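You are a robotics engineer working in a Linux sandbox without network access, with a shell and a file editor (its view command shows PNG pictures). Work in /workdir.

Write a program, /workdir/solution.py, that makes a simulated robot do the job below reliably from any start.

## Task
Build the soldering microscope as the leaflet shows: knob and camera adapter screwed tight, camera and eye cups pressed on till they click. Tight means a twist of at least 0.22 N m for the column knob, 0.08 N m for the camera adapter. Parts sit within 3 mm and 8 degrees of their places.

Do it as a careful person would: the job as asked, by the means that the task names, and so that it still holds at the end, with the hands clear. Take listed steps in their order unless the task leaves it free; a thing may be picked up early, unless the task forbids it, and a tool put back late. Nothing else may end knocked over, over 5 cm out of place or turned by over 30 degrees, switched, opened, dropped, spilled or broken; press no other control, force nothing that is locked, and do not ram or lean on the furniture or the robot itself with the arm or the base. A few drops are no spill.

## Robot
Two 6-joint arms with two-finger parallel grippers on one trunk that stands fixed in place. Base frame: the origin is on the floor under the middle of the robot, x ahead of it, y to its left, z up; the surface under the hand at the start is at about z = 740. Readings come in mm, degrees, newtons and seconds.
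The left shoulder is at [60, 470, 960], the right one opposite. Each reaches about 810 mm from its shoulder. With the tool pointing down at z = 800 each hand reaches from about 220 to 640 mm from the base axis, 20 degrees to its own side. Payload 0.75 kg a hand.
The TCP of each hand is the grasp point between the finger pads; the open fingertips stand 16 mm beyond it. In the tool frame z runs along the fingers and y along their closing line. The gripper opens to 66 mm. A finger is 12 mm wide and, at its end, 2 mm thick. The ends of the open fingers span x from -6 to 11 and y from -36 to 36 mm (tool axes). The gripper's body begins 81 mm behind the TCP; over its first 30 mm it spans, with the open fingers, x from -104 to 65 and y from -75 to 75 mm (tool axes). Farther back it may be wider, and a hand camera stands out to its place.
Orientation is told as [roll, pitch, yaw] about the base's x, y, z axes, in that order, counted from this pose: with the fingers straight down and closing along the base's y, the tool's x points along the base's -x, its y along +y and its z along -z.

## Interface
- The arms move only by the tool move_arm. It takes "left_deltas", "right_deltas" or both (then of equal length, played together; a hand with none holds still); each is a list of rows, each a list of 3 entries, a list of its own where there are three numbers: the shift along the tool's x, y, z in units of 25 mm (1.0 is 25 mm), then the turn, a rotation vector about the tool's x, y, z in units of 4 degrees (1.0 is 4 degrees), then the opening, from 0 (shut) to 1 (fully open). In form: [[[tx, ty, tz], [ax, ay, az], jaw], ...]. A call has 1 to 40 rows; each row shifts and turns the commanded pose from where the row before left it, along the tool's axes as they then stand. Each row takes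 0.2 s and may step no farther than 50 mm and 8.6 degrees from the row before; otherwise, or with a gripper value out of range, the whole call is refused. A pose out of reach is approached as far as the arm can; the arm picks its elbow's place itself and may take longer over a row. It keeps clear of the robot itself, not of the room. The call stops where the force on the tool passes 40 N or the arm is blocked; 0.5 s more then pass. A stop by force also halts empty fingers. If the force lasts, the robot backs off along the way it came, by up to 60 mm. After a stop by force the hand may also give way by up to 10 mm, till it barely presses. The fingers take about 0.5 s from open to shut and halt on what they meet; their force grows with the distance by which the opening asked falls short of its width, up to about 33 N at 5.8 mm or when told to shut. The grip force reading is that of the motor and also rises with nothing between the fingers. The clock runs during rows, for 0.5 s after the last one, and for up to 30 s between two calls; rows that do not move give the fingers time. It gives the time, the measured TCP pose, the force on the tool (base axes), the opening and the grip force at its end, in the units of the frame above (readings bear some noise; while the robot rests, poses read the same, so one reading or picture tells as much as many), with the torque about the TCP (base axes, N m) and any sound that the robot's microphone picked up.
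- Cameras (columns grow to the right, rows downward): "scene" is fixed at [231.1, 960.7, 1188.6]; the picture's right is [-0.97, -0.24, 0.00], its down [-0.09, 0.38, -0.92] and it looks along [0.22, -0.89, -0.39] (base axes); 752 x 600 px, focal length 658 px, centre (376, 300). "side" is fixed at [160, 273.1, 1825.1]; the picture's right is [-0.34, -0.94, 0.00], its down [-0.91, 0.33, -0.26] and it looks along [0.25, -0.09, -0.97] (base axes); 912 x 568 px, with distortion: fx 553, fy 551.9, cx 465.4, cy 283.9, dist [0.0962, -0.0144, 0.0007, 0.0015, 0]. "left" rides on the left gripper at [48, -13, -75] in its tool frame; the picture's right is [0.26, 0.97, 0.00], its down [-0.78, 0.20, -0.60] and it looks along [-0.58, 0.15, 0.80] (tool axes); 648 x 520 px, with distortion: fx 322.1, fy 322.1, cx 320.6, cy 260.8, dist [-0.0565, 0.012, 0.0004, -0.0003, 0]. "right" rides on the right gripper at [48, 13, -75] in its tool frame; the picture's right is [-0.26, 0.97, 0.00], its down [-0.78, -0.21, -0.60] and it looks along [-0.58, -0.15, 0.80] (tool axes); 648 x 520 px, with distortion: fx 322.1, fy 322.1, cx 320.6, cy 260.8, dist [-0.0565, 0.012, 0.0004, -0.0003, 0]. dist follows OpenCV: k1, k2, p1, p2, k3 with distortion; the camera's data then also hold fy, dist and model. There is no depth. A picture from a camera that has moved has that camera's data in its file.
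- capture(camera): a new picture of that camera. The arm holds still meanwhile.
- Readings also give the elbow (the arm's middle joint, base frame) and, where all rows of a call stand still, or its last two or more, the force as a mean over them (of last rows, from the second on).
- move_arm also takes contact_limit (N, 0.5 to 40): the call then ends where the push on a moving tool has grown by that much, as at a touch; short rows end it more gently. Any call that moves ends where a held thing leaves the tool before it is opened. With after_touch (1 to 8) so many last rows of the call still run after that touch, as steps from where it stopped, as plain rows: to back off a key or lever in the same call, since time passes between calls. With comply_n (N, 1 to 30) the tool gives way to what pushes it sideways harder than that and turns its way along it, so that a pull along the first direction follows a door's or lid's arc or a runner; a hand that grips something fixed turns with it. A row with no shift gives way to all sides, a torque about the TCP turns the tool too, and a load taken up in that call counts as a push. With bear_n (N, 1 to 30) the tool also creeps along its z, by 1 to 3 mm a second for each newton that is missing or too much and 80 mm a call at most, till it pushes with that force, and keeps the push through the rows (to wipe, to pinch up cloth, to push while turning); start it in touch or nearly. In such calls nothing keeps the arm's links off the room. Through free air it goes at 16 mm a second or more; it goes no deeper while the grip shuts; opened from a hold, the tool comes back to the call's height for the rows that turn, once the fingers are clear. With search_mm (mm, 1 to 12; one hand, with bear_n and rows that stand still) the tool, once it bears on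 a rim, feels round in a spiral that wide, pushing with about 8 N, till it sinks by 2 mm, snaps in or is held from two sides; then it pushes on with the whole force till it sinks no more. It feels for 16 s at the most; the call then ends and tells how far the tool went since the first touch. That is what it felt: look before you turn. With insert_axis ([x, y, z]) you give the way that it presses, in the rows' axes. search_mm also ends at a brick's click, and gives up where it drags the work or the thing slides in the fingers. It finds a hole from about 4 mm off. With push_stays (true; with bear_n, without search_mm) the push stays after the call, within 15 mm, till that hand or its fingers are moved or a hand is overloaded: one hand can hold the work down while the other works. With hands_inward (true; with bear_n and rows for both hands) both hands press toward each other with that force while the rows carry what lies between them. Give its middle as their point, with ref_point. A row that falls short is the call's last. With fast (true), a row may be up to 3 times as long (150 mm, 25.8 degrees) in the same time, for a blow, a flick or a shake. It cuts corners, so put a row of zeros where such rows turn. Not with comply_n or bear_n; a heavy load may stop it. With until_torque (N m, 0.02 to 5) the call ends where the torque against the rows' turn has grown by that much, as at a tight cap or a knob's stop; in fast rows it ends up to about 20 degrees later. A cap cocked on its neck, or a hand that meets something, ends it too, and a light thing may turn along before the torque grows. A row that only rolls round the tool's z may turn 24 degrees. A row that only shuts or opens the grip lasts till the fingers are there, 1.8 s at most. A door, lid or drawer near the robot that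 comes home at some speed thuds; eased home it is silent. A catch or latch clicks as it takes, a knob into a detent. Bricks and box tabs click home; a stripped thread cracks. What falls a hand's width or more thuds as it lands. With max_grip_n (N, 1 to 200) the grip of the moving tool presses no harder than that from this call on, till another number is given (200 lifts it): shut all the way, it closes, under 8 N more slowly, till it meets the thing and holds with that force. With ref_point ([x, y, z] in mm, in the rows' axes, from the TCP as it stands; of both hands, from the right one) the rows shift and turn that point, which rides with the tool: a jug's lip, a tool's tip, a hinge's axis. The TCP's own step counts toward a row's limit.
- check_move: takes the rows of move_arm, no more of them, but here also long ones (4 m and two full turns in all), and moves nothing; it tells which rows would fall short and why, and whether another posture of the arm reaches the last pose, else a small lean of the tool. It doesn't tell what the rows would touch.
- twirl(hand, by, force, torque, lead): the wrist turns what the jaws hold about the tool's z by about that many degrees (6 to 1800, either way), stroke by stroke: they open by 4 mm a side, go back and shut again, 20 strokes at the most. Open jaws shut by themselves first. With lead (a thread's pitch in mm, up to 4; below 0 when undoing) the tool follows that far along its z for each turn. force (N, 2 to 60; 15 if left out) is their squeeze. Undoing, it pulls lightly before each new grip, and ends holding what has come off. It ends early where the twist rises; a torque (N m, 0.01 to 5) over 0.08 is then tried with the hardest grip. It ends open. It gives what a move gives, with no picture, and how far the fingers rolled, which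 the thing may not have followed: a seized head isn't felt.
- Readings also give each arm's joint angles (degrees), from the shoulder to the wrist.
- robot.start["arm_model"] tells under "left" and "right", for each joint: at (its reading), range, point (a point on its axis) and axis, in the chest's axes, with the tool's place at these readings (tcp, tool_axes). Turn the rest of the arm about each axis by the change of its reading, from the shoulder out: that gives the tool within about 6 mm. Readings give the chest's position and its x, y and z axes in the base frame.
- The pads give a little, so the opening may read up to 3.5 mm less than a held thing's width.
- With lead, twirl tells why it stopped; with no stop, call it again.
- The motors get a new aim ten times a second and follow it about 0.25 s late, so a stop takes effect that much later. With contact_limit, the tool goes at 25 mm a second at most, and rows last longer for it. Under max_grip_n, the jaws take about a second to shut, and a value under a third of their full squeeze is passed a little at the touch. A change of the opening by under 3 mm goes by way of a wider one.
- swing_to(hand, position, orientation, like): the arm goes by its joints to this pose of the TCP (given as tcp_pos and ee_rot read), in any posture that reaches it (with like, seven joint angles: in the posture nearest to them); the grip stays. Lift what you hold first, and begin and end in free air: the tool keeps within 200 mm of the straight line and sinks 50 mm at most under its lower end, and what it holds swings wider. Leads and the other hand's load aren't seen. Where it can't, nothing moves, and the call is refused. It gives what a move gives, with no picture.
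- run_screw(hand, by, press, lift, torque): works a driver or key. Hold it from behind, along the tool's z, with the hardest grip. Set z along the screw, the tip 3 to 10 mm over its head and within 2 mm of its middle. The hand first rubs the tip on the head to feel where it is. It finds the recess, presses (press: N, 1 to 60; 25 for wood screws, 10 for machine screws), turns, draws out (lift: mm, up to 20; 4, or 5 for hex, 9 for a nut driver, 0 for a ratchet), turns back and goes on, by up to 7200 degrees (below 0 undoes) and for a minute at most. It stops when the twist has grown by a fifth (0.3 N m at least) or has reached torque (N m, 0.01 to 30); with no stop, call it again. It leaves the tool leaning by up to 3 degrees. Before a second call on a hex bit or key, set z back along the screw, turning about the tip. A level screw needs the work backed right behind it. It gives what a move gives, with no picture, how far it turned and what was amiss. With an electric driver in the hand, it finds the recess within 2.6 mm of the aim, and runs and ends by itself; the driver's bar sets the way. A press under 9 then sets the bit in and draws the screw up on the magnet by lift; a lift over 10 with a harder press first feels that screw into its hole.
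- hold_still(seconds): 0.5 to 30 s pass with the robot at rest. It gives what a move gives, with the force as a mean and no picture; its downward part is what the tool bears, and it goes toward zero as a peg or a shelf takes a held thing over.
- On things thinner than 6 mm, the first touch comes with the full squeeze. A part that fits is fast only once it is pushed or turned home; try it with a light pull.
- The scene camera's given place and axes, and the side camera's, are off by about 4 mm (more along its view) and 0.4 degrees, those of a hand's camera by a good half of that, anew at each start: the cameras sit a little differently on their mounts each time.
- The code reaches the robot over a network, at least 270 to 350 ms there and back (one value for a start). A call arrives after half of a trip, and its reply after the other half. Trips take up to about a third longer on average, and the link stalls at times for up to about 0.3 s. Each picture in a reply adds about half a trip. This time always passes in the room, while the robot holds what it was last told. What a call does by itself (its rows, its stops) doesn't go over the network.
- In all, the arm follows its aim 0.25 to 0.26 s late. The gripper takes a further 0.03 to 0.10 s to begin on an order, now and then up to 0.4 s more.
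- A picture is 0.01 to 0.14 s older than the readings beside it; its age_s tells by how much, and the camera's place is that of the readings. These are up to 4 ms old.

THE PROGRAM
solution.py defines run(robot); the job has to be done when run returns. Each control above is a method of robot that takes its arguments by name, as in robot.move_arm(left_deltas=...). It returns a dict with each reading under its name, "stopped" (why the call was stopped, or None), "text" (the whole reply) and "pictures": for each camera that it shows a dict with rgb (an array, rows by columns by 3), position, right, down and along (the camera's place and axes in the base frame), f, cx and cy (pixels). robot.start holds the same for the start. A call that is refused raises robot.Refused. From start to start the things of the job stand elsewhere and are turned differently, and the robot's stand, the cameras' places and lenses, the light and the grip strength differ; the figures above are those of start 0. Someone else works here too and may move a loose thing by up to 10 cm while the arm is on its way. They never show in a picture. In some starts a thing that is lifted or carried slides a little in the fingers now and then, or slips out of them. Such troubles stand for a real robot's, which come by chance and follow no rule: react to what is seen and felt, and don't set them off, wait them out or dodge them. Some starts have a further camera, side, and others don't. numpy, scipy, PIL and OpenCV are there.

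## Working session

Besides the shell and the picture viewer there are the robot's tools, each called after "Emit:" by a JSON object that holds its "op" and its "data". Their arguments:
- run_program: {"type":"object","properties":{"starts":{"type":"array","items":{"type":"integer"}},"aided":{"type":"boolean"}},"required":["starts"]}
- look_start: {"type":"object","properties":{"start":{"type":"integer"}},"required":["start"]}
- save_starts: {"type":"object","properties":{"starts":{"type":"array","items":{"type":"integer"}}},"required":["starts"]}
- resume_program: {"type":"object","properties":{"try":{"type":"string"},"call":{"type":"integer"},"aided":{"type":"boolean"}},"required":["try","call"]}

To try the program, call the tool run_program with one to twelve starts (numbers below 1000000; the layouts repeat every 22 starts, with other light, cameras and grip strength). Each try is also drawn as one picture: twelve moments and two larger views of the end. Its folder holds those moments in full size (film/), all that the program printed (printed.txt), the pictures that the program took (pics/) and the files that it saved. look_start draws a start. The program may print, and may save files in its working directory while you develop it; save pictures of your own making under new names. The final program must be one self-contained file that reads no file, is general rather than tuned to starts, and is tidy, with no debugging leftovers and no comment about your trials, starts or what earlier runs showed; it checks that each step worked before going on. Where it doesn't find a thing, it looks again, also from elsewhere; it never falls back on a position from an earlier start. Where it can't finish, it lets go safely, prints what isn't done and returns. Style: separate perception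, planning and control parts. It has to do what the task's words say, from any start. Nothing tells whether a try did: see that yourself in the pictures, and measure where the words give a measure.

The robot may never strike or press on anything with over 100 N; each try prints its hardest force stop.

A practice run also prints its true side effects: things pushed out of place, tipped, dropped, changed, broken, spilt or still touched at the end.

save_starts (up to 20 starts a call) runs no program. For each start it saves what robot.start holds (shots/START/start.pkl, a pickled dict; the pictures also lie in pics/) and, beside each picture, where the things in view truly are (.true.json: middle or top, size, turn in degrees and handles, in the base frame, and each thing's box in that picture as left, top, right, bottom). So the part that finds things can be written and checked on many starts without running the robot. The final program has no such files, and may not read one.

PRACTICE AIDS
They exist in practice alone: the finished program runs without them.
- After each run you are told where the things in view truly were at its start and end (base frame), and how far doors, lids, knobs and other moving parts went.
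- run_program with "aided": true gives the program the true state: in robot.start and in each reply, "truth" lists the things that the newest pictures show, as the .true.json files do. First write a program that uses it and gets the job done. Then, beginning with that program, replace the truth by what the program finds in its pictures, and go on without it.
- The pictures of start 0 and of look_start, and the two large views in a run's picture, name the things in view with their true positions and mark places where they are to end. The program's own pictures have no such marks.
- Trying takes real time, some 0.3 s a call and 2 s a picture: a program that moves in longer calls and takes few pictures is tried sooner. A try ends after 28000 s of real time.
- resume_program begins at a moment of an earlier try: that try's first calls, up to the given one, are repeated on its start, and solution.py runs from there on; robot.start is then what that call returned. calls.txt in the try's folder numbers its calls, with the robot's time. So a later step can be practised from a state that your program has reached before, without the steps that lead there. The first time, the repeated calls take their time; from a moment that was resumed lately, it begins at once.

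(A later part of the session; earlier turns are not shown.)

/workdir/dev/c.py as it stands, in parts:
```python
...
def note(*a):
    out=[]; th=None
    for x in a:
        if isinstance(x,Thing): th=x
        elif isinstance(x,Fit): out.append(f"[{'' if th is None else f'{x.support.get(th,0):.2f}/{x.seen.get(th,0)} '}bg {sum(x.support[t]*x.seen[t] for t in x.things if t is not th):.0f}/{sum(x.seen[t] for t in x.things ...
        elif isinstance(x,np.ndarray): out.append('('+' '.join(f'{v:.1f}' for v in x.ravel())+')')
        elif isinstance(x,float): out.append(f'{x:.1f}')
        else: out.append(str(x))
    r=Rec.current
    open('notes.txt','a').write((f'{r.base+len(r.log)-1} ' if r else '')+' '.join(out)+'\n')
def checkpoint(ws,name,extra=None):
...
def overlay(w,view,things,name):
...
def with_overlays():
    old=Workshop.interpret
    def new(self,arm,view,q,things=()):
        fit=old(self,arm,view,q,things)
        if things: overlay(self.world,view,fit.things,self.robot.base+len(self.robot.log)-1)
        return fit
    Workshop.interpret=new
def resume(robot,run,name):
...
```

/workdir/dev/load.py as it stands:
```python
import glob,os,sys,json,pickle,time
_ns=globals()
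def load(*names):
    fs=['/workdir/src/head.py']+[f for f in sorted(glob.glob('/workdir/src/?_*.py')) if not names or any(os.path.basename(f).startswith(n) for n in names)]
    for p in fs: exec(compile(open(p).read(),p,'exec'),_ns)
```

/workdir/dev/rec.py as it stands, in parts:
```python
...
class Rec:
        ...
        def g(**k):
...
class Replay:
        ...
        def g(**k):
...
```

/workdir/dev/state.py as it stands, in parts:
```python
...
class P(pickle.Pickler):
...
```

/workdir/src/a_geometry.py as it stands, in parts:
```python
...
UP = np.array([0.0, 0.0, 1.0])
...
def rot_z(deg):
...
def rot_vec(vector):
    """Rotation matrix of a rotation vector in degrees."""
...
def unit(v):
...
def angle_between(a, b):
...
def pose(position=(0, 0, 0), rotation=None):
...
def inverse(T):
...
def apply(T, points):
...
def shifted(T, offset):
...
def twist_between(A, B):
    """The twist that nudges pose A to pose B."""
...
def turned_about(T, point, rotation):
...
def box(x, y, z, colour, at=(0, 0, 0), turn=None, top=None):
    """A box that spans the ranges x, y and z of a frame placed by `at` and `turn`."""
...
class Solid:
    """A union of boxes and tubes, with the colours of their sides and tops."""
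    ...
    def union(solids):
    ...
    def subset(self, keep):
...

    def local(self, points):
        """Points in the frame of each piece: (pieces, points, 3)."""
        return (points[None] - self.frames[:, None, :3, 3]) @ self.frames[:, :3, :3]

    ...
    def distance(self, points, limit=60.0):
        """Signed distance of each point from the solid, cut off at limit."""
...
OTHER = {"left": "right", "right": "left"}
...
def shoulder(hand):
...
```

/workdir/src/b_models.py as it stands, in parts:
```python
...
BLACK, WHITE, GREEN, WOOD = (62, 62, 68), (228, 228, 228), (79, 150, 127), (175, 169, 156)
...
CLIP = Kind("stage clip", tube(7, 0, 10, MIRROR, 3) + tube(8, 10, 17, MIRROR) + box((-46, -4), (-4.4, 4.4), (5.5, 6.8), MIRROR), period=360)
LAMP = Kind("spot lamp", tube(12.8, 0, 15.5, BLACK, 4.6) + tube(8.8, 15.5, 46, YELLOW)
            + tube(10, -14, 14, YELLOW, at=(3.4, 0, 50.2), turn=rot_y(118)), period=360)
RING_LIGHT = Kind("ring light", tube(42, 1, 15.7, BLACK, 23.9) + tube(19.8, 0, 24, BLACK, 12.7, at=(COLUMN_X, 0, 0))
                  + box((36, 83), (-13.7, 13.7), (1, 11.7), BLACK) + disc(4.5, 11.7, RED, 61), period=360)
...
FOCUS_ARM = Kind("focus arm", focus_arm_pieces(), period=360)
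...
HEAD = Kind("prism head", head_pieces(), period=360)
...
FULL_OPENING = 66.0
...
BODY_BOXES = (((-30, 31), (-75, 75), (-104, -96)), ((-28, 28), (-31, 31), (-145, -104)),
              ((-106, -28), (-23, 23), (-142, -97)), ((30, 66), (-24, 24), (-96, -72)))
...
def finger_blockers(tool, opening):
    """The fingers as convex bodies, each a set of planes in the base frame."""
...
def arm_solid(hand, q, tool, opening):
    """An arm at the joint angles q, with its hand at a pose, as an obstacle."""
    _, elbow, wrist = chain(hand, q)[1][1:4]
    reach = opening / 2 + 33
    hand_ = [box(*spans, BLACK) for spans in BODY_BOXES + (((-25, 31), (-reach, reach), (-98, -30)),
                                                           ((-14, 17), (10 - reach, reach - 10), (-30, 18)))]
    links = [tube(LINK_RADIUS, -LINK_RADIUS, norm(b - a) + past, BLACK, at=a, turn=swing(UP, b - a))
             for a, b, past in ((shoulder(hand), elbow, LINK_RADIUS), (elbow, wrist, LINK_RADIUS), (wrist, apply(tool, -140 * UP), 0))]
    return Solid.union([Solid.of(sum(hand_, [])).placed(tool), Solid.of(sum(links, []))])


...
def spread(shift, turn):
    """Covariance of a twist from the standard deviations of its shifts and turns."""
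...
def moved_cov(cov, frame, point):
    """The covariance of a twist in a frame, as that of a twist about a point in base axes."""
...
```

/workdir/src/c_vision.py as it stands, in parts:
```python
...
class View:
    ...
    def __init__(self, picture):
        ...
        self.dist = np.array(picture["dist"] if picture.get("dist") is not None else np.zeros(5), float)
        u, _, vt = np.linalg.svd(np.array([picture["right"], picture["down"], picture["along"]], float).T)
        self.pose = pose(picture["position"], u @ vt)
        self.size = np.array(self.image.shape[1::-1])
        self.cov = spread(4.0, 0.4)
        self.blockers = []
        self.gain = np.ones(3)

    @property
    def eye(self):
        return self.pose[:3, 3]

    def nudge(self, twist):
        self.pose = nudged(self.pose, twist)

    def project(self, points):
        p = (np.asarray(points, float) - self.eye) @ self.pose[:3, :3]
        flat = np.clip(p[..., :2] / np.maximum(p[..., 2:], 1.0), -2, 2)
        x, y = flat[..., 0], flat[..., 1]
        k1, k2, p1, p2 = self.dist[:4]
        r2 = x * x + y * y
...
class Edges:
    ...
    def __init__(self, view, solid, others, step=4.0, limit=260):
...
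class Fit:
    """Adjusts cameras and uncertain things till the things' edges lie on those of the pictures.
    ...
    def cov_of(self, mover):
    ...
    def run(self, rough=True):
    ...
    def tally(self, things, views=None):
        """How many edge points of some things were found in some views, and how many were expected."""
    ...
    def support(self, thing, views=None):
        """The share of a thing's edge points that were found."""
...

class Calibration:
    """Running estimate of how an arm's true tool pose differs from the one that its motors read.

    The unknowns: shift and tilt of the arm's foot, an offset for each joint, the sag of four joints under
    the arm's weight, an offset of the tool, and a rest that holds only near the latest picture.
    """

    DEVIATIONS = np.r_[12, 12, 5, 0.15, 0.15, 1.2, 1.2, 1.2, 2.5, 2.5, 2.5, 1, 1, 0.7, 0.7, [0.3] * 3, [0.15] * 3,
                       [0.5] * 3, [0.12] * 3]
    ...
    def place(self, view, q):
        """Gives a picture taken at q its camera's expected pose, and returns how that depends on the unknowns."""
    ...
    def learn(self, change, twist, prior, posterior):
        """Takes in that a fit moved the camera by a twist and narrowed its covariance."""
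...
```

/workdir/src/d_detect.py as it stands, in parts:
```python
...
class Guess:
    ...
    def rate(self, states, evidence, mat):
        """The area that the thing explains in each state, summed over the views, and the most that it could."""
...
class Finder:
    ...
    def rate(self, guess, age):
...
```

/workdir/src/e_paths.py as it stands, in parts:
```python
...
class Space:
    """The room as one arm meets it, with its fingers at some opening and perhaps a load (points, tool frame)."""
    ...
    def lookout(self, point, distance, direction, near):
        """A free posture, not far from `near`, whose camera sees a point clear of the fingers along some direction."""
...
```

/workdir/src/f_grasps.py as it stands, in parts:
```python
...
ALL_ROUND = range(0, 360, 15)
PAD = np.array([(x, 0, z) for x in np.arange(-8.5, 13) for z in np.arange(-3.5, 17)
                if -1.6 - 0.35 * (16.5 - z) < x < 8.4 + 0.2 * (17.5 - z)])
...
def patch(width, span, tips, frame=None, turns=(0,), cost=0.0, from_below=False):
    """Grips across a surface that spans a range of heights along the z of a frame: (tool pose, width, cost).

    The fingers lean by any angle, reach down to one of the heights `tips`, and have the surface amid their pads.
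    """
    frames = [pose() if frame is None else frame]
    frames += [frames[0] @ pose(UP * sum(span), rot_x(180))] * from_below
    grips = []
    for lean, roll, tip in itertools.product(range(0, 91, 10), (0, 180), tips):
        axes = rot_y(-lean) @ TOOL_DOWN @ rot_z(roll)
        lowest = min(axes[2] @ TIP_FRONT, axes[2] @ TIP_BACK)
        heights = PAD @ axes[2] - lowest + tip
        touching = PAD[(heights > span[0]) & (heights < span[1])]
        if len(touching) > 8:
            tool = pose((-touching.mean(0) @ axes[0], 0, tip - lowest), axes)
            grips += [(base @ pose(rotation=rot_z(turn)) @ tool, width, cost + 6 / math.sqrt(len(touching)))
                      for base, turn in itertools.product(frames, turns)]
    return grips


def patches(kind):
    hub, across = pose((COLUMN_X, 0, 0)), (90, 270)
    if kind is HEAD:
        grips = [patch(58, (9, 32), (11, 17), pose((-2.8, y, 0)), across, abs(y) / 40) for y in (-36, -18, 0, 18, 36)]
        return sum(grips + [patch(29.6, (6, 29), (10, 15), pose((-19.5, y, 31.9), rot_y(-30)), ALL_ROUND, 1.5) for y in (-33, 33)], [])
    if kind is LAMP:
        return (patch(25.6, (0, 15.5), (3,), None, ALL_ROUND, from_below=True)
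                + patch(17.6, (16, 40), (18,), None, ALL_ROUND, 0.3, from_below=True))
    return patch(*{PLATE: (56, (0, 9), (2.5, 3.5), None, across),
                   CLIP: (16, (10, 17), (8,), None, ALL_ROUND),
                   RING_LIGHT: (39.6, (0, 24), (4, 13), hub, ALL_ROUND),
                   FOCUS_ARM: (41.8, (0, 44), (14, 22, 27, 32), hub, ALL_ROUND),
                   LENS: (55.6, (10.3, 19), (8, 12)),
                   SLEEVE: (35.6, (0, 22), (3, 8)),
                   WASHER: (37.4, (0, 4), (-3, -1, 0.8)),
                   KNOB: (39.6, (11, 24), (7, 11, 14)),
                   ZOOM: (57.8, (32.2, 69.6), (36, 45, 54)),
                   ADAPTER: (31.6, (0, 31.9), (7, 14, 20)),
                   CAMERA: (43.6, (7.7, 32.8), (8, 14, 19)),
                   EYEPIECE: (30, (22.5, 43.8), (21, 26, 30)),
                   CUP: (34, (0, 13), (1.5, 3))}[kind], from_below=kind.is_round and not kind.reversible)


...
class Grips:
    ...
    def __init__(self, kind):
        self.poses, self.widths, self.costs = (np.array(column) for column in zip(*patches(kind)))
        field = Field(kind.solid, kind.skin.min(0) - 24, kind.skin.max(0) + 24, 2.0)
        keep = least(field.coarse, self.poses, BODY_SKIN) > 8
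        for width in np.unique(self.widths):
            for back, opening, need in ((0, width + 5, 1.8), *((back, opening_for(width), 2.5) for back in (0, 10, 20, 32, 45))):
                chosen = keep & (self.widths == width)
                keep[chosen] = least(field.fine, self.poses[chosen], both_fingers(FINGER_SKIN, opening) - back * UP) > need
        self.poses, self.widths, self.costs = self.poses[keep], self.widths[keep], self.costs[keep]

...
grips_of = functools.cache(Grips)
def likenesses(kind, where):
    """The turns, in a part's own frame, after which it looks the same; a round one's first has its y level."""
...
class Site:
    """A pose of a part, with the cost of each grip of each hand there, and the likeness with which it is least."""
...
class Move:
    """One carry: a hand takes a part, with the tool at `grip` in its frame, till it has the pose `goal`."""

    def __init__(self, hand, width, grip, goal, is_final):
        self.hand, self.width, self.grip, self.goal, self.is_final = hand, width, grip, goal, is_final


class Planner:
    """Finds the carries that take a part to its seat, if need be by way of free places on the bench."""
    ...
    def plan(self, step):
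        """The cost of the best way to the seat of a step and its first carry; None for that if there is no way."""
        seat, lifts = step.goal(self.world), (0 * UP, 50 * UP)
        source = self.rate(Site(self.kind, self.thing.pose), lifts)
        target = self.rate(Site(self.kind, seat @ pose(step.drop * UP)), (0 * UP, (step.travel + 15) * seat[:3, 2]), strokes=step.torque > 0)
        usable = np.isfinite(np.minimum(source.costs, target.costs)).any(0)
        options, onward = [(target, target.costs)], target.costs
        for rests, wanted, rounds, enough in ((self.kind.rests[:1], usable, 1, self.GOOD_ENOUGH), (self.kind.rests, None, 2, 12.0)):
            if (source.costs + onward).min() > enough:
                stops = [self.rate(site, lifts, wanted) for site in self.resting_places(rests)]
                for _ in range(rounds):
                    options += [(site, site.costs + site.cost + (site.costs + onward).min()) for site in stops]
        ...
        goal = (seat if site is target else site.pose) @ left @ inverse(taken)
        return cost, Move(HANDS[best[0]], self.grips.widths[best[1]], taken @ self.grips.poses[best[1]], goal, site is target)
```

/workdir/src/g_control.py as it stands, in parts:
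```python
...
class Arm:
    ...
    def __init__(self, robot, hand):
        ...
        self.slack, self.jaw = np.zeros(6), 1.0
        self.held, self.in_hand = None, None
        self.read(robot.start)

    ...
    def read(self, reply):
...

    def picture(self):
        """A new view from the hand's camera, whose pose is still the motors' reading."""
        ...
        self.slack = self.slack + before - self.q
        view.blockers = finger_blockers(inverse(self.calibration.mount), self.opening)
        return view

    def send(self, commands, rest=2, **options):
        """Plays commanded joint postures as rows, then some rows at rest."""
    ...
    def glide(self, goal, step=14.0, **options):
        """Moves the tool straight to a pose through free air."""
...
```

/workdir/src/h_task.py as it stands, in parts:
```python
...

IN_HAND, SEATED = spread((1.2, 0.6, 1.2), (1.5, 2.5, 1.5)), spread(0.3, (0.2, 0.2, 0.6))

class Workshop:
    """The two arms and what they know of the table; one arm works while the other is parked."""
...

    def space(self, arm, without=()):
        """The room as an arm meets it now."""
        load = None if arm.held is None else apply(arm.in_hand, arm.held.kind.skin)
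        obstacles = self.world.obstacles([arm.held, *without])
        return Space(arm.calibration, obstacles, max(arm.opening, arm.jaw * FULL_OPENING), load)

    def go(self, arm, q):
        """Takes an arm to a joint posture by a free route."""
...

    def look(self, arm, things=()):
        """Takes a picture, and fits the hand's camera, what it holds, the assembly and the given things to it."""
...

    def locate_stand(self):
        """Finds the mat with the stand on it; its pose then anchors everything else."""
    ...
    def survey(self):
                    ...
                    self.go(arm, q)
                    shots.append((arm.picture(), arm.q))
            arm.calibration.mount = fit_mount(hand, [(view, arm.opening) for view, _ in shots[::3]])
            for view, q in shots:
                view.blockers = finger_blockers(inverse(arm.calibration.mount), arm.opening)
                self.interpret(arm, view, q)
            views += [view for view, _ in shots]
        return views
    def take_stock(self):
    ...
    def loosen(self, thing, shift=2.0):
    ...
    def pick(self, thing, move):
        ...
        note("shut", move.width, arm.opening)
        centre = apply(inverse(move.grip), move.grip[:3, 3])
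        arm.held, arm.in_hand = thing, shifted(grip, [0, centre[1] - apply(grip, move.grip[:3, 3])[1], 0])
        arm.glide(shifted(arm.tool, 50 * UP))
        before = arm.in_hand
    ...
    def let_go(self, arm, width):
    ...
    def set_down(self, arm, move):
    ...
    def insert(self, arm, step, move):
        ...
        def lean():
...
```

```bash
cd /workdir; python - <<'E'
p='src/h_task.py'; s=open(p).read()
a=s.index("    def space(self"); b=s.index("    def go(self")
s=s[:a]+'''    def space(self, arm, without=()):
        """The room as an arm meets it now."""
        load = None if arm.held is None else apply(arm.in_hand, arm.held.kind.skin)
        obstacles = Solid.union([self.world.obstacles([arm.held, *without]), self.arms[OTHER[arm.hand]].solid])
        return Space(arm.calibration, obstacles, max(arm.opening, arm.jaw * FULL_OPENING), load)

'''+s[b:]
a=s.index("    def look(self"); b=s.index("    def locate_stand")
s=s[:a]+'''    def shot(self, arm):
        """A picture from a hand's camera, with what both arms hide in it."""
        view, other = arm.picture(), self.arms[OTHER[arm.hand]]
        camera = inverse(arm.tool @ arm.calibration.mount)
        view.blockers = finger_blockers(camera @ arm.tool, arm.opening) + finger_blockers(camera @ other.tool, other.opening)
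        view.blockers += other.solid.subset(np.s_[2:]).placed(camera).bounding_planes()
        return arm, view, arm.q

    def look(self, arm, things=(), helper=None):
        """Takes pictures, and fits the hands' cameras, what the first holds, the assembly and the given things to them."""
        seated = sorted((t for t in self.world.parts if t.seated), key=lambda t: t.solid.distance(arm.tool[None, :3, 3], 999)[0])
        shots = [self.shot(a) for a in (arm, helper) if a is not None]
        return self.interpret(shots, list(dict.fromkeys([*things, *seated[:4]])))

    def interpret(self, shots, things=()):
        world, (holder, first, posture), marks = self.world, shots[0], [self.world.mat, self.world.stand, *things]
        changes = [arm.calibration.place(view, q) for arm, view, q in shots]
        before = {mover: mover.pose for mover in [*things, *(view for _, view, _ in shots)]}
        held, tool = holder.held, holder.calibration.tool(posture)
        if held is not None:
            held.pose = tool @ holder.in_hand
            is_there = follow_in_hand(first, held, tool @ pose(holder.contact), world)
        fit = Fit([view for _, view, _ in shots], marks + [held] * (held is not None), world, held).run()
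        if held is not None and is_there:
            holder.in_hand = holder.calibration.mount @ inverse(first.pose) @ held.pose
        placed = False
        for (arm, view, _), change in reversed(list(zip(shots, changes))):
            found, expected = fit.tally(marks, [view])
            placed = found > max(25, 0.5 * expected) or (placed and fit.support(held, fit.views[1:]) > 0.5)
            if placed:
                arm.calibration.learn(change, twist_between(before[view], view.pose), view.cov, fit.cov_of(view))
                view.cov = fit.cov_of(view)
        for thing in things:
            if fit.support(thing) < 0.5:
                thing.pose = before[thing]
        if held is not None:
            held.pose = holder.calibration.tool(posture) @ holder.in_hand
        return fit

    def watch(self, holder, point):
        """Brings the other hand's camera to where it sees a point from aside of the holder's line of sight."""
        helper = self.arms[OTHER[holder.hand]]
        sight, natural = point - (holder.tool @ holder.calibration.mount)[:3, 3], unit((point - shoulder(helper.hand)) * [1, 1, 0])
        across = unit(np.cross(sight, UP))
        direction = unit(across * np.sign(across @ natural) + natural) - 0.4 * UP
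        self.go(helper, self.space(helper).lookout(point, 190, direction, helper.q))
        return helper

'''+s[b:]
s=s.replace("shots.append((arm.picture(), arm.q))","shots.append(self.shot(arm))")
s=s.replace("for view, _ in shots[::3]])","for _, view, _ in shots[::3]])")
s=s.replace('''            for view, q in shots:
                view.blockers = finger_blockers(inverse(arm.calibration.mount), arm.opening)
                self.interpret(arm, view, q)
            views += [view for view, _ in shots]''','''            for shot in shots:
                shot[1].blockers = finger_blockers(inverse(arm.calibration.mount), arm.opening)
                self.interpret([shot])
            views += [view for _, view, _ in shots]''')
s=s.replace("IN_HAND, SEATED = spread((1.2, 0.6, 1.2), (1.5, 2.5, 1.5)), spread(0.3, (0.2, 0.2, 0.6))","SEATED = spread(0.3, (0.2, 0.2, 0.6))")
s=s.replace('''        centre = apply(inverse(move.grip), move.grip[:3, 3])
        arm.held, arm.in_hand = thing, shifted(grip, [0, centre[1] - apply(grip, move.grip[:3, 3])[1], 0])
''','''        arm.held, arm.in_hand, arm.contact = thing, shifted(grip, [0, -apply(grip, move.grip[:3, 3])[1], 0]), move.contact
''')
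open(p,'w').write(s)

p='src/g_control.py'; s=open(p).read()
s=s.replace('''        view.blockers = finger_blockers(inverse(self.calibration.mount), self.opening)
''','')
s=s.replace("self.held, self.in_hand = None, None","self.held, self.in_hand, self.contact = None, None, None")
s=s.replace('''    def picture(self):''','''    @property
    def solid(self):
        return arm_solid(self.hand, self.q, self.tool, self.opening)

    def picture(self):''')
open(p,'w').write(s)

p='src/b_models.py'; s=open(p).read()
s=s.replace('''    hand_ = [box(*spans, BLACK) for spans in BODY_BOXES + (((-25, 31), (-reach, reach), (-98, -30)),
                                                           ((-14, 17), (10 - reach, reach - 10), (-30, 18)))]
''','''    fingers = ((-25, 31), (-reach, reach), (-98, -30)), ((-14, 17), (10 - reach, reach - 10), (-30, 18))
    hand_ = [box(*spans, BLACK) for spans in fingers + BODY_BOXES]
''')
s=s.replace('''"""An arm at the joint angles q, with its hand at a pose, as an obstacle."""''','''"""An arm at the joint angles q with its hand at a pose; the first two pieces enclose the fingers."""''')
open(p,'w').write(s)

p='src/a_geometry.py'; s=open(p).read()
s=s.replace('''    def local(self, points):''','''    def bounding_planes(self):
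        """For each piece, the planes of the box round it."""
        normals = np.concatenate([self.frames[:, :3, :3], -self.frames[:, :3, :3]], 2).transpose(0, 2, 1)
        offsets = -np.einsum("mpi,mi->mp", normals, self.frames[:, :3, 3]) - np.tile(self.half, 2)
        return list(np.concatenate([normals, offsets[..., None]], 2))

    def local(self, points):''')
open(p,'w').write(s)

p='src/c_vision.py'; s=open(p).read()
s=s.replace('''class Calibration:''','''IN_HAND, SLIPPED = spread((1.2, 0.5, 1.2), (1.5, 3.0, 1.5)), spread((4, 0.6, 4), (2, 5, 2))


def follow_in_hand(view, thing, grip, world):
    """Finds a held thing anew, which may have slid or turned about the y of its grip; tells whether it is there."""
    kept, view.cov, start, trials = view.cov, None, thing.pose, []
    for pivot, cov in [(0, IN_HAND)] + [(pivot, SLIPPED) for pivot in (0, 9, -9, 18, -18, 28, -28, 40, -40)]:
        thing.pose = turned_about(start, grip[:3, 3], rot_vec(pivot * grip[:3, 1]))
        thing.cov = moved_cov(cov, grip, thing.middle)
        found, expected = Fit([view], [thing], world).run().tally([thing])
        trials.append((found / (expected + 10) - 0.05 * (cov is SLIPPED), thing.pose))
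        if trials[-1][0] > 0.68:
            break
    support, thing.pose = max(trials, key=lambda trial: trial[0])
    thing.pose = thing.pose if support > 0.4 else start
    view.cov, thing.cov = kept, moved_cov(IN_HAND, grip, thing.middle)
    return support > 0.4


class Calibration:''')
open(p,'w').write(s)

p='src/f_grasps.py'; s=open(p).read()
s=s.replace('''            tool = pose((-touching.mean(0) @ axes[0], 0, tip - lowest), axes)
            grips += [(base @ pose(rotation=rot_z(turn)) @ tool, width, cost + 6 / math.sqrt(len(touching)))
''','''            tool = pose((-touching.mean(0) @ axes[0], 0, tip - lowest), axes)
            grips += [(base @ pose(rotation=rot_z(turn)) @ tool, width, touching.mean(0), cost + 6 / math.sqrt(len(touching)))
''')
s=s.replace("(tool pose, width, cost).","(tool pose, width, middle of the contact, cost).")
s=s.replace("self.poses, self.widths, self.costs = (np.array","self.poses, self.widths, self.contacts, self.costs = (np.array")
s=s.replace("self.poses, self.widths, self.costs = self.poses[keep], self.widths[keep], self.costs[keep]","self.poses, self.widths, self.contacts, self.costs = (a[keep] for a in (self.poses, self.widths, self.contacts, self.costs))")
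s=s.replace('''    def __init__(self, hand, width, grip, goal, is_final):
        self.hand, self.width, self.grip, self.goal, self.is_final = hand, width, grip, goal, is_final''','''    def __init__(self, hand, width, contact, grip, goal, is_final):
        self.hand, self.width, self.contact, self.grip, self.goal, self.is_final = hand, width, contact, grip, goal, is_final''')
s=s.replace("self.grips.widths[best[1]], taken","self.grips.widths[best[1]], self.grips.contacts[best[1]], taken")
s=s.replace('''    if kind is LAMP:
''','''    if kind is RING_LIGHT:
        return (patch(39.6, (0, 24), (4, 13), hub, ALL_ROUND) + sum((patch(27.4, (1, 11.7), (2.5,), pose((x, 0, 0)), (0, 180)) for x in (52, 61, 70)), [])
                + sum((patch(18.1, (1, 15.7), (3, 7), pose(rotation=rot_z(turn)) @ pose((0, 33, 0)), (0, 180)) for turn in ALL_ROUND), []))
    if kind is FOCUS_ARM:
        return (patch(41.8, (0, 44), (14, 22, 27, 32), hub, ALL_ROUND) + patch(37.4, (3, 39), (28, 32), pose((60, 0, 0)), (0, 180))
                + patch(31.8, (2, 17.2), (4, 8), pose((39, 0, 0)), (0, 180))
                + sum((patch(11.6, (1, 17.6), (3, 7), pose(rotation=rot_z(turn)) @ pose((0, 31.1, 0)), (0, 180)) for turn in ALL_ROUND), []))
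    if kind is LAMP:
''')
s=s.replace('''                   RING_LIGHT: (39.6, (0, 24), (4, 13), hub, ALL_ROUND),
                   FOCUS_ARM: (41.8, (0, 44), (14, 22, 27, 32), hub, ALL_ROUND),
''','')
open(p,'w').write(s)

p='dev/c.py'; s=open(p).read()
a=s.index("        elif isinstance(x,Fit)"); b=s.index("        elif isinstance(x,np.ndarray)")
s=s[:a]+'''        elif isinstance(x,Fit): out.append('['+' | '.join(('%d/%d '%tuple(x.tally([th],[v])) if th else '')+'bg %d/%d'%tuple(x.tally([t for t in x.things if t is not th],[v])) for v in x.views)+']')
'''+s[b:]
a=s.index("    def new(self,arm"); b=s.index("    Workshop.interpret=new")
s=s[:a]+'''    def new(self,shots,things=()):
        fit=old(self,shots,things)
        if len(fit.things)>2:
            for k,v in enumerate(fit.views): overlay(self.world,v,fit.things,self.robot.base+len(self.robot.log)-len(shots)+k)
        return fit
'''+s[b:]
open(p,'w').write(s)
E
cat > dev/x1.py <<'E'
from c import *
for k in (RING_LIGHT,FOCUS_ARM,HEAD,CLIP,LAMP):
    t=time.time(); g=grips_of(k); print(k.name,k.centre,len(g),time.time()-t)
    for w in np.unique(g.widths):
        m=g.widths==w; P=g.poses[m]; c=np.einsum('nij,nj->ni',P[:,:3,:3],g.contacts[m])+P[:,:3,3]
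        lever=np.abs(np.einsum('ni,ni->n',np.cross(k.centre-c,UP),P[:,:3,1])); lean=np.degrees(np.arccos(-P[:,2,2]))
        print('  ',w,m.sum(),'lever',lever.min().round(),lever.max().round(),'leans',np.unique(lean.round()))
E
cd dev; python x1.py
```

```text
ring light [29.27  0.    8.77] 550 1.0777783393859863
   18.1 190 lever 0.0 29.0 leans [ 0. 10.]
   27.4 51 lever 23.0 41.0 leans [ 0. 10. 20. 30. 40. 50.]
   39.6 309 lever 34.0 69.0 leans [ 0. 10. 20. 30. 40. 50. 60. 70. 80. 90.]
focus arm [55.12  0.   17.94] 465 0.9309992790222168
   11.6 212 lever 0.0 55.0 leans [ 0. 10.]
   41.8 253 lever 41.0 43.0 leans [ 0. 10. 20. 30. 40. 50. 60. 70. 80. 90.]
prism head [-4.23  0.   21.48] 1610 2.1554229259490967
   29.6 1598 lever 1.0 39.0 leans [  0.   7.  10.  12.  13.  15.  16.  20.  21.  22.  24.  26.  27.  29.  30.  31.  32.  34.  35.  36.  38.  39.  40.  41.  42.  43.  45.  46.  47.  48.  49.  50.  51.  55.  56.  57.  58.  59.  60.
  61.  63.  64.  65.  67.  69.  70.  71.  73.  74.  76.  77.  79.  80.  81.  83.  86.  87.  89.  90.  92.  95.  96.  97.  99. 100. 101. 104. 106. 109. 110. 111. 116. 119. 120.]
   58.0 12 lever 0.0 36.0 leans [10. 80. 90.]
stage clip [-3.82  0.    8.98] 244 0.5499026775360107
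   16 244 lever 1.0 4.0 leans [ 0. 10. 20. 30. 40. 50. 60. 70. 80. 90.]
spot lamp [ 1.29  0.   31.24] 936 2.074995756149292
   17.6 92 lever 1.0 1.0 leans [  0.  10.  20.  30.  40.  50.  60.  70.  80.  90. 100. 110.]
   25.6 844 lever 0.0 1.0 leans [  0.  10.  20.  30.  40.  50.  60.  70.  80.  90. 100. 110. 120. 130. 140. 150. 160. 170. 180.]
```

```bash
cd /workdir; cat > solution.py <<'E'
import sys; sys.path.insert(0,'/workdir/dev')
from c import *
with_overlays()
def levers(k):
    g=grips_of(k); P=g.poses; c=np.einsum('nij,nj->ni',P[:,:3,:3],g.contacts)+P[:,:3,3]
    return np.abs(np.einsum('ni,ni->n',np.cross(k.centre-c,UP),P[:,:3,1]))
def trial(w,kind,width,lever):
    thing=[t for t in w.world.parts if t.kind is kind][0]
    P=Planner(w.world,{h:a.calibration for h,a in w.arms.items()},thing); g=P.grips
    site=P.rate(Site(kind,thing.pose),(0*UP,50*UP)); lv=levers(kind)
    cost=site.costs+np.where(np.abs(g.widths-width)<.1,0,np.inf)+np.abs(lv-lever)/2
    b=np.unravel_index(cost.argmin(),cost.shape)
    if np.isinf(cost[b]): return note('none',kind.name,width,lever)
    grip=site.likenesses[site.choice[b]]@g.poses[b[1]]
    move=Move(HANDS[b[0]],g.widths[b[1]],g.contacts[b[1]],grip,thing.pose,False)
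    note('==',kind.name,width,'lever',float(lv[b[1]]),'lean',angle_between(grip[:3,2],-UP),'roll',float(grip[2,0]))
    arm=w.pick(thing,move); first=inverse(grip)
    def piv(): return twist_between(first@pose(apply(grip,move.contact)),arm.in_hand@pose(apply(grip,move.contact)))
    note('  piv',piv(),arm.force)
    T=arm.tool; arm.glide(shifted(T,60*UP),25); arm.glide(T,25); arm.send([],rest=15)
    note('  piv',thing,w.look(arm),piv())
    if abs(piv()[4])>6: 
        arm.glide(shifted(T,-48*UP),7); w.let_go(arm,move.width); w.loosen(thing,5); note('set',thing,w.look(arm,[thing]))
    else: w.set_down(arm,move)
def run(robot):
    w=Workshop(Rec(robot)); w.locate_stand(); w.take_stock(); checkpoint(w,'stock')
    for a in ((RING_LIGHT,27.4,23),(RING_LIGHT,27.4,41),(RING_LIGHT,39.6,34),(FOCUS_ARM,41.8,43),(HEAD,29.6,8),(HEAD,29.6,20),(HEAD,29.6,36),(RING_LIGHT,39.6,55)):
        try: trial(w,*a)
        except Setback as e: note('setback',e)
E
```

```text
(no output)
```

Emit:
{"op": "run_program", "data": {"starts": [34,35]}}

```text
start 34: the program ran to its end; ended at 526 s after 205 calls; force stops 0; side effects: none; picture: runs/017_start34/film.png
truly, at the start (base frame, mm): blue stage plate middle [314.0, 388.0, 753.0], turned 153.0 degrees; stage clip middle [550.0, 459.0, 748.0], turned 115.0 degrees; stage clip middle [594.0, 201.0, 748.0], turned 2.0 degrees; yellow spot lamp middle [269.0, -87.0, 782.0], turned 56.0 degrees; yellow spot lamp middle [381.0, -167.0, 782.0], turned 157.0 degrees; ring light middle [460.0, 205.0, 761.0], turned -90.0 degrees; red guard lens middle [347.0, -377.0, 758.0], turned -58.0 degrees; brass spacer sleeve middle [423.0, -354.0, 760.0], turned 120.0 degrees; focus arm middle [463.0, 325.0,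 771.0], turned -90.0 degrees; black column washer middle [272.0, -272.0, 758.0], turned -90.0 degrees; zoom body middle [308.0, -171.0, 788.0], turned 165.0 degrees; prism head middle [518.0, -331.0, 781.0], turned -89.0 degrees; eyepiece middle [417.0, -298.0, 773.0], turned 92.0 degrees; eyepiece middle [277.0, 44.0, 773.0], turned 59.0 degrees; column knob middle [314.0, -479.0, 752.0], turned -97.0 degrees; camera adapter middle [447.0, -448.0, 756.0], turned -178.0 degrees
truly, at the end (base frame, mm): blue stage plate middle [314.0, 388.0, 753.0], turned 153.0 degrees; stage clip middle [550.0, 459.0, 748.0], turned 115.0 degrees; stage clip middle [594.0, 201.0, 748.0], turned 2.0 degrees; yellow spot lamp middle [269.0, -88.0, 782.0], turned 56.0 degrees; yellow spot lamp middle [381.0, -167.0, 782.0], turned 157.0 degrees; ring light middle [466.0, 190.0, 761.0], turned -79.0 degrees; red guard lens middle [347.0, -377.0, 758.0], turned -58.0 degrees; brass spacer sleeve middle [423.0, -354.0, 760.0], turned 120.0 degrees; focus arm middle [465.0, 333.0, 771.0], turned -101.0 degrees; black column washer middle [272.0, -272.0, 758.0], turned -90.0 degrees; zoom body middle [308.0, -171.0, 788.0], turned 165.0 degrees; prism head middle [509.0, -334.0, 781.0], turned -102.0 degrees; eyepiece middle [417.0, -298.0, 773.0], turned 92.0 degrees; eyepiece middle [277.0, 44.0, 773.0], turned 59.0 degrees; column knob middle [314.0, -479.0, 752.0], turned -97.0 degrees; camera adapter middle [447.0, -448.0, 756.0], turned -178.0 degrees

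start 35: the program ran to its end; ended at 539 s after 208 calls; force stops 0; side effects: none; picture: runs/017_start35/film.png
truly, at the start (base frame, mm): blue stage plate middle [328.0, 231.0, 753.0], turned -63.0 degrees; stage clip middle [386.0, 118.0, 757.0], turned -75.0 degrees; stage clip middle [274.0, 4.0, 748.0], turned 161.0 degrees; yellow spot lamp middle [411.0, 32.0, 782.0], turned 166.0 degrees; yellow spot lamp middle [320.0, -199.0, 782.0], turned -65.0 degrees; ring light middle [510.0, 105.0, 761.0], turned -90.0 degrees; red guard lens middle [717.0, -356.0, 750.0], turned 169.0 degrees; brass spacer sleeve middle [280.0, -471.0, 757.0], turned 122.0 degrees; focus arm middle [457.0, 277.0, 771.0], turned -162.0 degrees; black column washer middle [322.0, -372.0, 758.0], turned -90.0 degrees; zoom body middle [401.0, -296.0, 788.0], turned -134.0 degrees; prism head middle [571.0, -502.0, 781.0], turned -2.0 degrees; eyepiece middle [643.0, -286.0, 764.0], turned 95.0 degrees; eyepiece middle [293.0, -568.0, 764.0], turned 4.0 degrees; column knob middle [576.0, -301.0, 761.0], turned -109.0 degrees; camera adapter middle [493.0, -366.0, 768.0], turned 2.0 degrees
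truly, at the end (base frame, mm): blue stage plate middle [328.0, 231.0, 753.0], turned -63.0 degrees; stage clip middle [386.0, 118.0, 757.0], turned -75.0 degrees; stage clip middle [274.0, 4.0, 748.0], turned 161.0 degrees; yellow spot lamp middle [411.0, 32.0, 782.0], turned 166.0 degrees; yellow spot lamp middle [320.0, -199.0, 782.0], turned -65.0 degrees; ring light middle [516.0, 99.0, 761.0], turned -88.0 degrees; red guard lens middle [717.0, -356.0, 750.0], turned 169.0 degrees; brass spacer sleeve middle [280.0, -471.0, 757.0], turned 122.0 degrees; focus arm middle [474.0, 283.0, 771.0], turned -180.0 degrees; black column washer middle [322.0, -372.0, 758.0], turned -90.0 degrees; zoom body middle [401.0, -296.0, 788.0], turned -134.0 degrees; prism head middle [561.0, -529.0, 777.0], turned -13.0 degrees; eyepiece middle [643.0, -286.0, 764.0], turned 95.0 degrees; eyepiece middle [293.0, -568.0, 764.0], turned 4.0 degrees; column knob middle [576.0, -301.0, 761.0], turned -109.0 degrees; camera adapter middle [493.0, -366.0, 768.0], turned 2.0 degrees
```

```bash
cd /workdir; grep -v " in \| far\| shut" runs/017_start34/notes.txt; echo; grep -v " in \| far\| shut\| near\| down" runs/017_start35/notes.txt
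```

```text
58 == ring light 27.4 lever 22.7 lean 0.0 roll 0.0
63 near [198/260 bg 0/0]
68 held [222/260 bg 12/12] (0.3 0.4 -0.2 0.5 -0.1 0.6)
68   piv (0.7 -0.1 1.3 0.4 -0.1 0.5) (0.3 -0.6 -4.8)
72   piv [214/260 bg 12/12] (0.7 -0.0 1.3 0.4 -0.2 0.4)
75 down (-3.0 -0.6 0.3 0.1 0.5 -0.1) (-1.5 1.1 4.8)
78 set [196/260 bg 0/0]
78 == ring light 27.4 lever 40.7 lean 0.0 roll 0.0
82 near [197/260 bg 0/0]
87 held [186/256 bg 17/17] (0.5 0.9 0.3 -0.2 -0.2 0.8)
87   piv (1.7 -0.1 2.5 -0.2 -0.4 0.5) (2.1 -0.8 -5.0)
91   piv [184/256 bg 19/19] (1.7 -0.1 2.5 -0.3 -0.4 0.5)
94 down (2.0 -0.5 0.4 -0.0 -0.2 0.0) (-5.1 3.4 1.8)
97 set [193/260 bg 0/0]
97 == ring light 39.6 lever 34.4 lean 50.0 roll -0.8
101 near [220/260 bg 13/13]
106 held [212/260 bg 0/0] (3.4 -2.0 -0.2 -2.3 -3.3 -1.4)
106   piv (-0.4 0.1 -0.2 -2.4 -2.9 -2.0) (3.6 -4.3 -4.3)
110   piv [214/260 bg 0/0] (-0.5 0.2 -0.2 -2.6 -3.1 -2.1)
113 down (4.7 -3.9 6.6 -1.3 -1.3 0.0) (0.7 -2.3 0.1)
116 set [156/260 bg 12/12]
116 == focus arm 41.8 lever 42.9 lean 0.0 roll 0.0
120 near [207/260 bg 21/21]
125 held [218/260 bg 15/17] (-13.6 1.5 35.9 -0.2 -22.0 0.8)
125   piv (2.0 0.1 -1.1 -0.3 -22.0 0.4) (2.6 -1.1 -6.7)
129   piv [197/260 bg 20/20] (-0.3 0.0 -0.1 -1.8 -24.1 4.8)
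133 set [72/260 bg 16/22]
133 == prism head 29.6 lever 8.0 lean 15.9 roll -0.1
138 near [205/260 bg 0/0]
143 held [206/260 bg 0/0] (-0.5 0.0 0.0 0.2 -0.1 -0.4)
143   piv (1.5 0.2 0.7 0.4 0.2 -0.7) (1.3 1.0 -6.8)
147   piv [206/260 bg 0/0] (1.4 0.2 0.8 0.4 0.2 -0.7)
150 down (-0.6 -0.2 0.2 0.1 -0.1 0.3) (-0.8 -0.9 3.2)
153 set [203/260 bg 0/0]
153 == prism head 29.6 lever 20.6 lean 41.7 roll 0.5
157 near [216/260 bg 27/30]
162 held [189/260 bg 16/17] (-10.9 0.1 -3.1 -0.3 -10.0 0.8)
162   piv (-1.1 0.1 -1.9 -0.7 -10.1 1.0) (-0.8 -0.4 -7.8)
166   piv [193/260 bg 14/16] (-1.1 0.1 -1.9 -0.7 -10.2 1.0)
170 set [208/260 bg 28/31]
170 == prism head 29.6 lever 36.1 lean 27.3 roll 0.4
174 near [201/260 bg 23/23]
179 held [126/259 bg 23/26] (13.6 -3.9 17.9 -3.6 20.6 7.2)
179   piv (-1.7 -0.1 -1.0 -3.6 20.7 6.7) (1.1 0.1 -6.1)
183   piv [149/238 bg 37/39] (-2.2 0.1 -1.4 -8.3 16.8 9.3)
187 set [89/260 bg 29/34]
187 == ring light 39.6 lever 59.5 lean 10.0 roll 0.2
192 near [182/260 bg 15/15]
197 held [118/260 bg 11/14] (7.5 -13.8 13.8 -1.2 -1.0 -10.0)
197   piv (0.1 0.2 10.4 -0.8 -1.2 -10.2) (1.0 -0.6 -4.5)
201   piv [198/260 bg 12/14] (2.1 -0.3 -1.7 2.0 -14.4 -10.8)
205 set [107/216 bg 15/16]

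58 == ring light 27.4 lever 22.7 lean 10.0 roll -0.2
68 held [226/260 bg 19/19] (0.1 -0.1 0.1 -0.0 0.1 -0.1)
68   piv (-1.1 -0.0 -1.2 -0.2 -0.1 -0.1) (2.8 -1.9 -5.0)
72   piv [229/260 bg 21/21] (-1.2 -0.0 -1.2 -0.3 -0.2 -0.1)
78 set [211/260 bg 10/10]
78 == ring light 27.4 lever 40.7 lean 40.0 roll -0.6
87 held [177/252 bg 26/26] (0.2 0.2 -0.3 0.3 -0.1 0.2)
87   piv (0.2 -0.2 -0.3 0.4 0.2 0.4) (1.5 -0.1 -4.7)
91   piv [175/251 bg 26/26] (0.2 -0.2 -0.3 0.4 0.2 0.4)
97 set [216/260 bg 25/25]
97 == ring light 39.6 lever 34.4 lean 50.0 roll -0.8
105 held [226/260 bg 194/217] (0.9 1.1 -3.2 1.6 0.5 0.8)
105   piv (-0.0 -0.2 -0.1 1.4 0.4 0.8) (6.4 -3.6 -5.8)
109   piv [220/260 bg 169/193] (-0.3 -0.1 0.5 1.8 0.2 1.2)
115 set [203/260 bg 73/73]
115 == focus arm 41.8 lever 42.9 lean 0.0 roll 0.0
124 held [178/260 bg 205/237] (-16.4 3.6 39.1 -0.2 -24.6 2.2)
124   piv (5.1 0.0 0.7 -0.3 -24.7 2.5) (-1.0 -0.5 -7.6)
128   piv [86/260 bg 212/242] (5.1 0.0 0.7 -0.3 -24.7 2.5)
132 set [70/260 bg 282/319]
132 == prism head 29.6 lever 8.0 lean 48.3 roll 0.7
142 held [216/260 bg 46/46] (1.6 0.9 1.3 -0.0 0.3 -1.5)
142   piv (1.0 0.0 -1.5 -0.3 0.3 -1.2) (1.1 0.0 -6.5)
146   piv [213/260 bg 46/47] (0.9 0.0 -1.4 -0.3 0.3 -1.1)
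152 set [225/260 bg 56/56]
152 == prism head 29.6 lever 20.6 lean 54.5 roll -0.7
161 held [226/260 bg 0/0] (-0.5 -0.1 0.7 -0.2 -0.4 -0.3)
161   piv (-3.0 0.0 -0.3 0.2 -0.4 -0.2) (0.8 0.3 -6.9)
165   piv [225/260 bg 0/0] (-3.0 0.0 -0.3 0.2 -0.4 -0.2)
171 set [249/260 bg 0/0]
171 == prism head 29.6 lever 36.1 lean 27.3 roll 0.4
180 held [170/260 bg 36/58] (18.6 -0.6 24.3 -7.6 26.5 7.3)
180   piv (-1.3 0.3 -1.7 -7.8 26.7 7.5) (0.6 0.8 -7.5)
184   piv [195/260 bg 40/58] (-1.6 0.1 -1.6 -7.4 26.1 9.2)
188 set [66/260 bg 36/37]
188 == ring light 39.6 lever 59.5 lean 20.0 roll -0.3
198 held [223/260 bg 31/31] (1.2 0.4 0.9 0.2 -0.9 0.2)
198   piv (0.1 -0.0 -0.5 0.5 -0.8 0.1) (-0.2 -0.8 -5.6)
202   piv [224/260 bg 49/49] (0.1 -0.0 -0.5 0.5 -0.9 0.2)
208 set [190/260 bg 12/12]
```

```bash
cd /workdir
python - <<'E'
p='src/f_grasps.py'; s=open(p).read()
a=s.index("    if kind is RING_LIGHT:"); b=s.index("    if kind is LAMP:")
s=s[:a]+'''    if kind is RING_LIGHT:
        return patch(39.6, (0, 24), (13,), hub, ALL_ROUND) + sum((patch(27.4, (1, 11.7), (2.5,), pose((x, 0, 0)), (0, 180)) for x in (61, 70)), [])
    if kind is FOCUS_ARM:
        return sum((patch(37.4, (3, 39), (tip,), pose((x, 0, 0)), (0, 180)) for x, tip in itertools.product((46, 48, 50, 52), (25, 27, 29, 31, 33))), [])
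'''+s[b:]
open(p,'w').write(s)
E
cd dev; python x1.py; cat > x2.py <<'E'
from c import *
g=grips_of(FOCUS_ARM)
for P,c in zip(g.poses,g.contacts):
    tip=apply(P,(3.4,0,17)); pad=apply(P,PAD); n=((pad[:,0]>44.2)&(pad[:,2]<39)&(pad[:,0]<81)).sum()
    print(round(angle_between(P[:3,2],-UP)),'az',np.sign(P[0,2]),'roll',P[2,0].round(1),'tip',tip,'area',n)
E
python x2.py; python v.py 017_start35 119 124 -r
```

```text
ring light [29.27  0.    8.77] 225 0.597074031829834
   27.4 34 lever 32.0 41.0 leans [ 0. 10. 20. 30. 40.]
   39.6 191 lever 34.0 69.0 leans [ 0. 10. 20. 30. 40. 50. 60. 70. 80. 90.]
focus arm [55.12  0.   17.94] 6 0.5719971656799316
   37.4 6 lever 7.0 9.0 leans [20. 30. 40.]
prism head [-4.23  0.   21.48] 1610 3.383673906326294
   29.6 1598 lever 1.0 39.0 leans [  0.   7.  10.  12.  13.  15.  16.  20.  21.  22.  24.  26.  27.  29.  30.  31.  32.  34.  35.  36.  38.  39.  40.  41.  42.  43.  45.  46.  47.  48.  49.  50.  51.  55.  56.  57.  58.  59.  60.
  61.  63.  64.  65.  67.  69.  70.  71.  73.  74.  76.  77.  79.  80.  81.  83.  86.  87.  89.  90.  92.  95.  96.  97.  99. 100. 101. 104. 106. 109. 110. 111. 116. 119. 120.]
   58.0 12 lever 0.0 36.0 leans [10. 80. 90.]
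stage clip [-3.82  0.    8.98] 244 0.7015211582183838
   16 244 lever 1.0 4.0 leans [ 0. 10. 20. 30. 40. 50. 60. 70. 80. 90.]
spot lamp [ 1.29  0.   31.24] 936 2.346958875656128
   17.6 92 lever 1.0 1.0 leans [  0.  10.  20.  30.  40.  50.  60.  70.  80.  90. 100. 110.]
   25.6 844 lever 0.0 1.0 leans [  0.  10.  20.  30.  40.  50.  60.  70.  80.  90. 100. 110. 120. 130. 140. 150. 160. 170. 180.]
20 az 1.0 roll -0.3 tip [47.86  0.   35.17] area 30
30 az 1.0 roll -0.5 tip [48.83  0.   35.92] area 28
30 az -1.0 roll -0.5 tip [43.17  0.   35.92] area 30
40 az 1.0 roll -0.6 tip [49.93  0.   36.58] area 29
40 az -1.0 roll -0.6 tip [42.07  0.   36.58] area 29
30 az 1.0 roll -0.5 tip [50.83  0.   35.92] area 37
```

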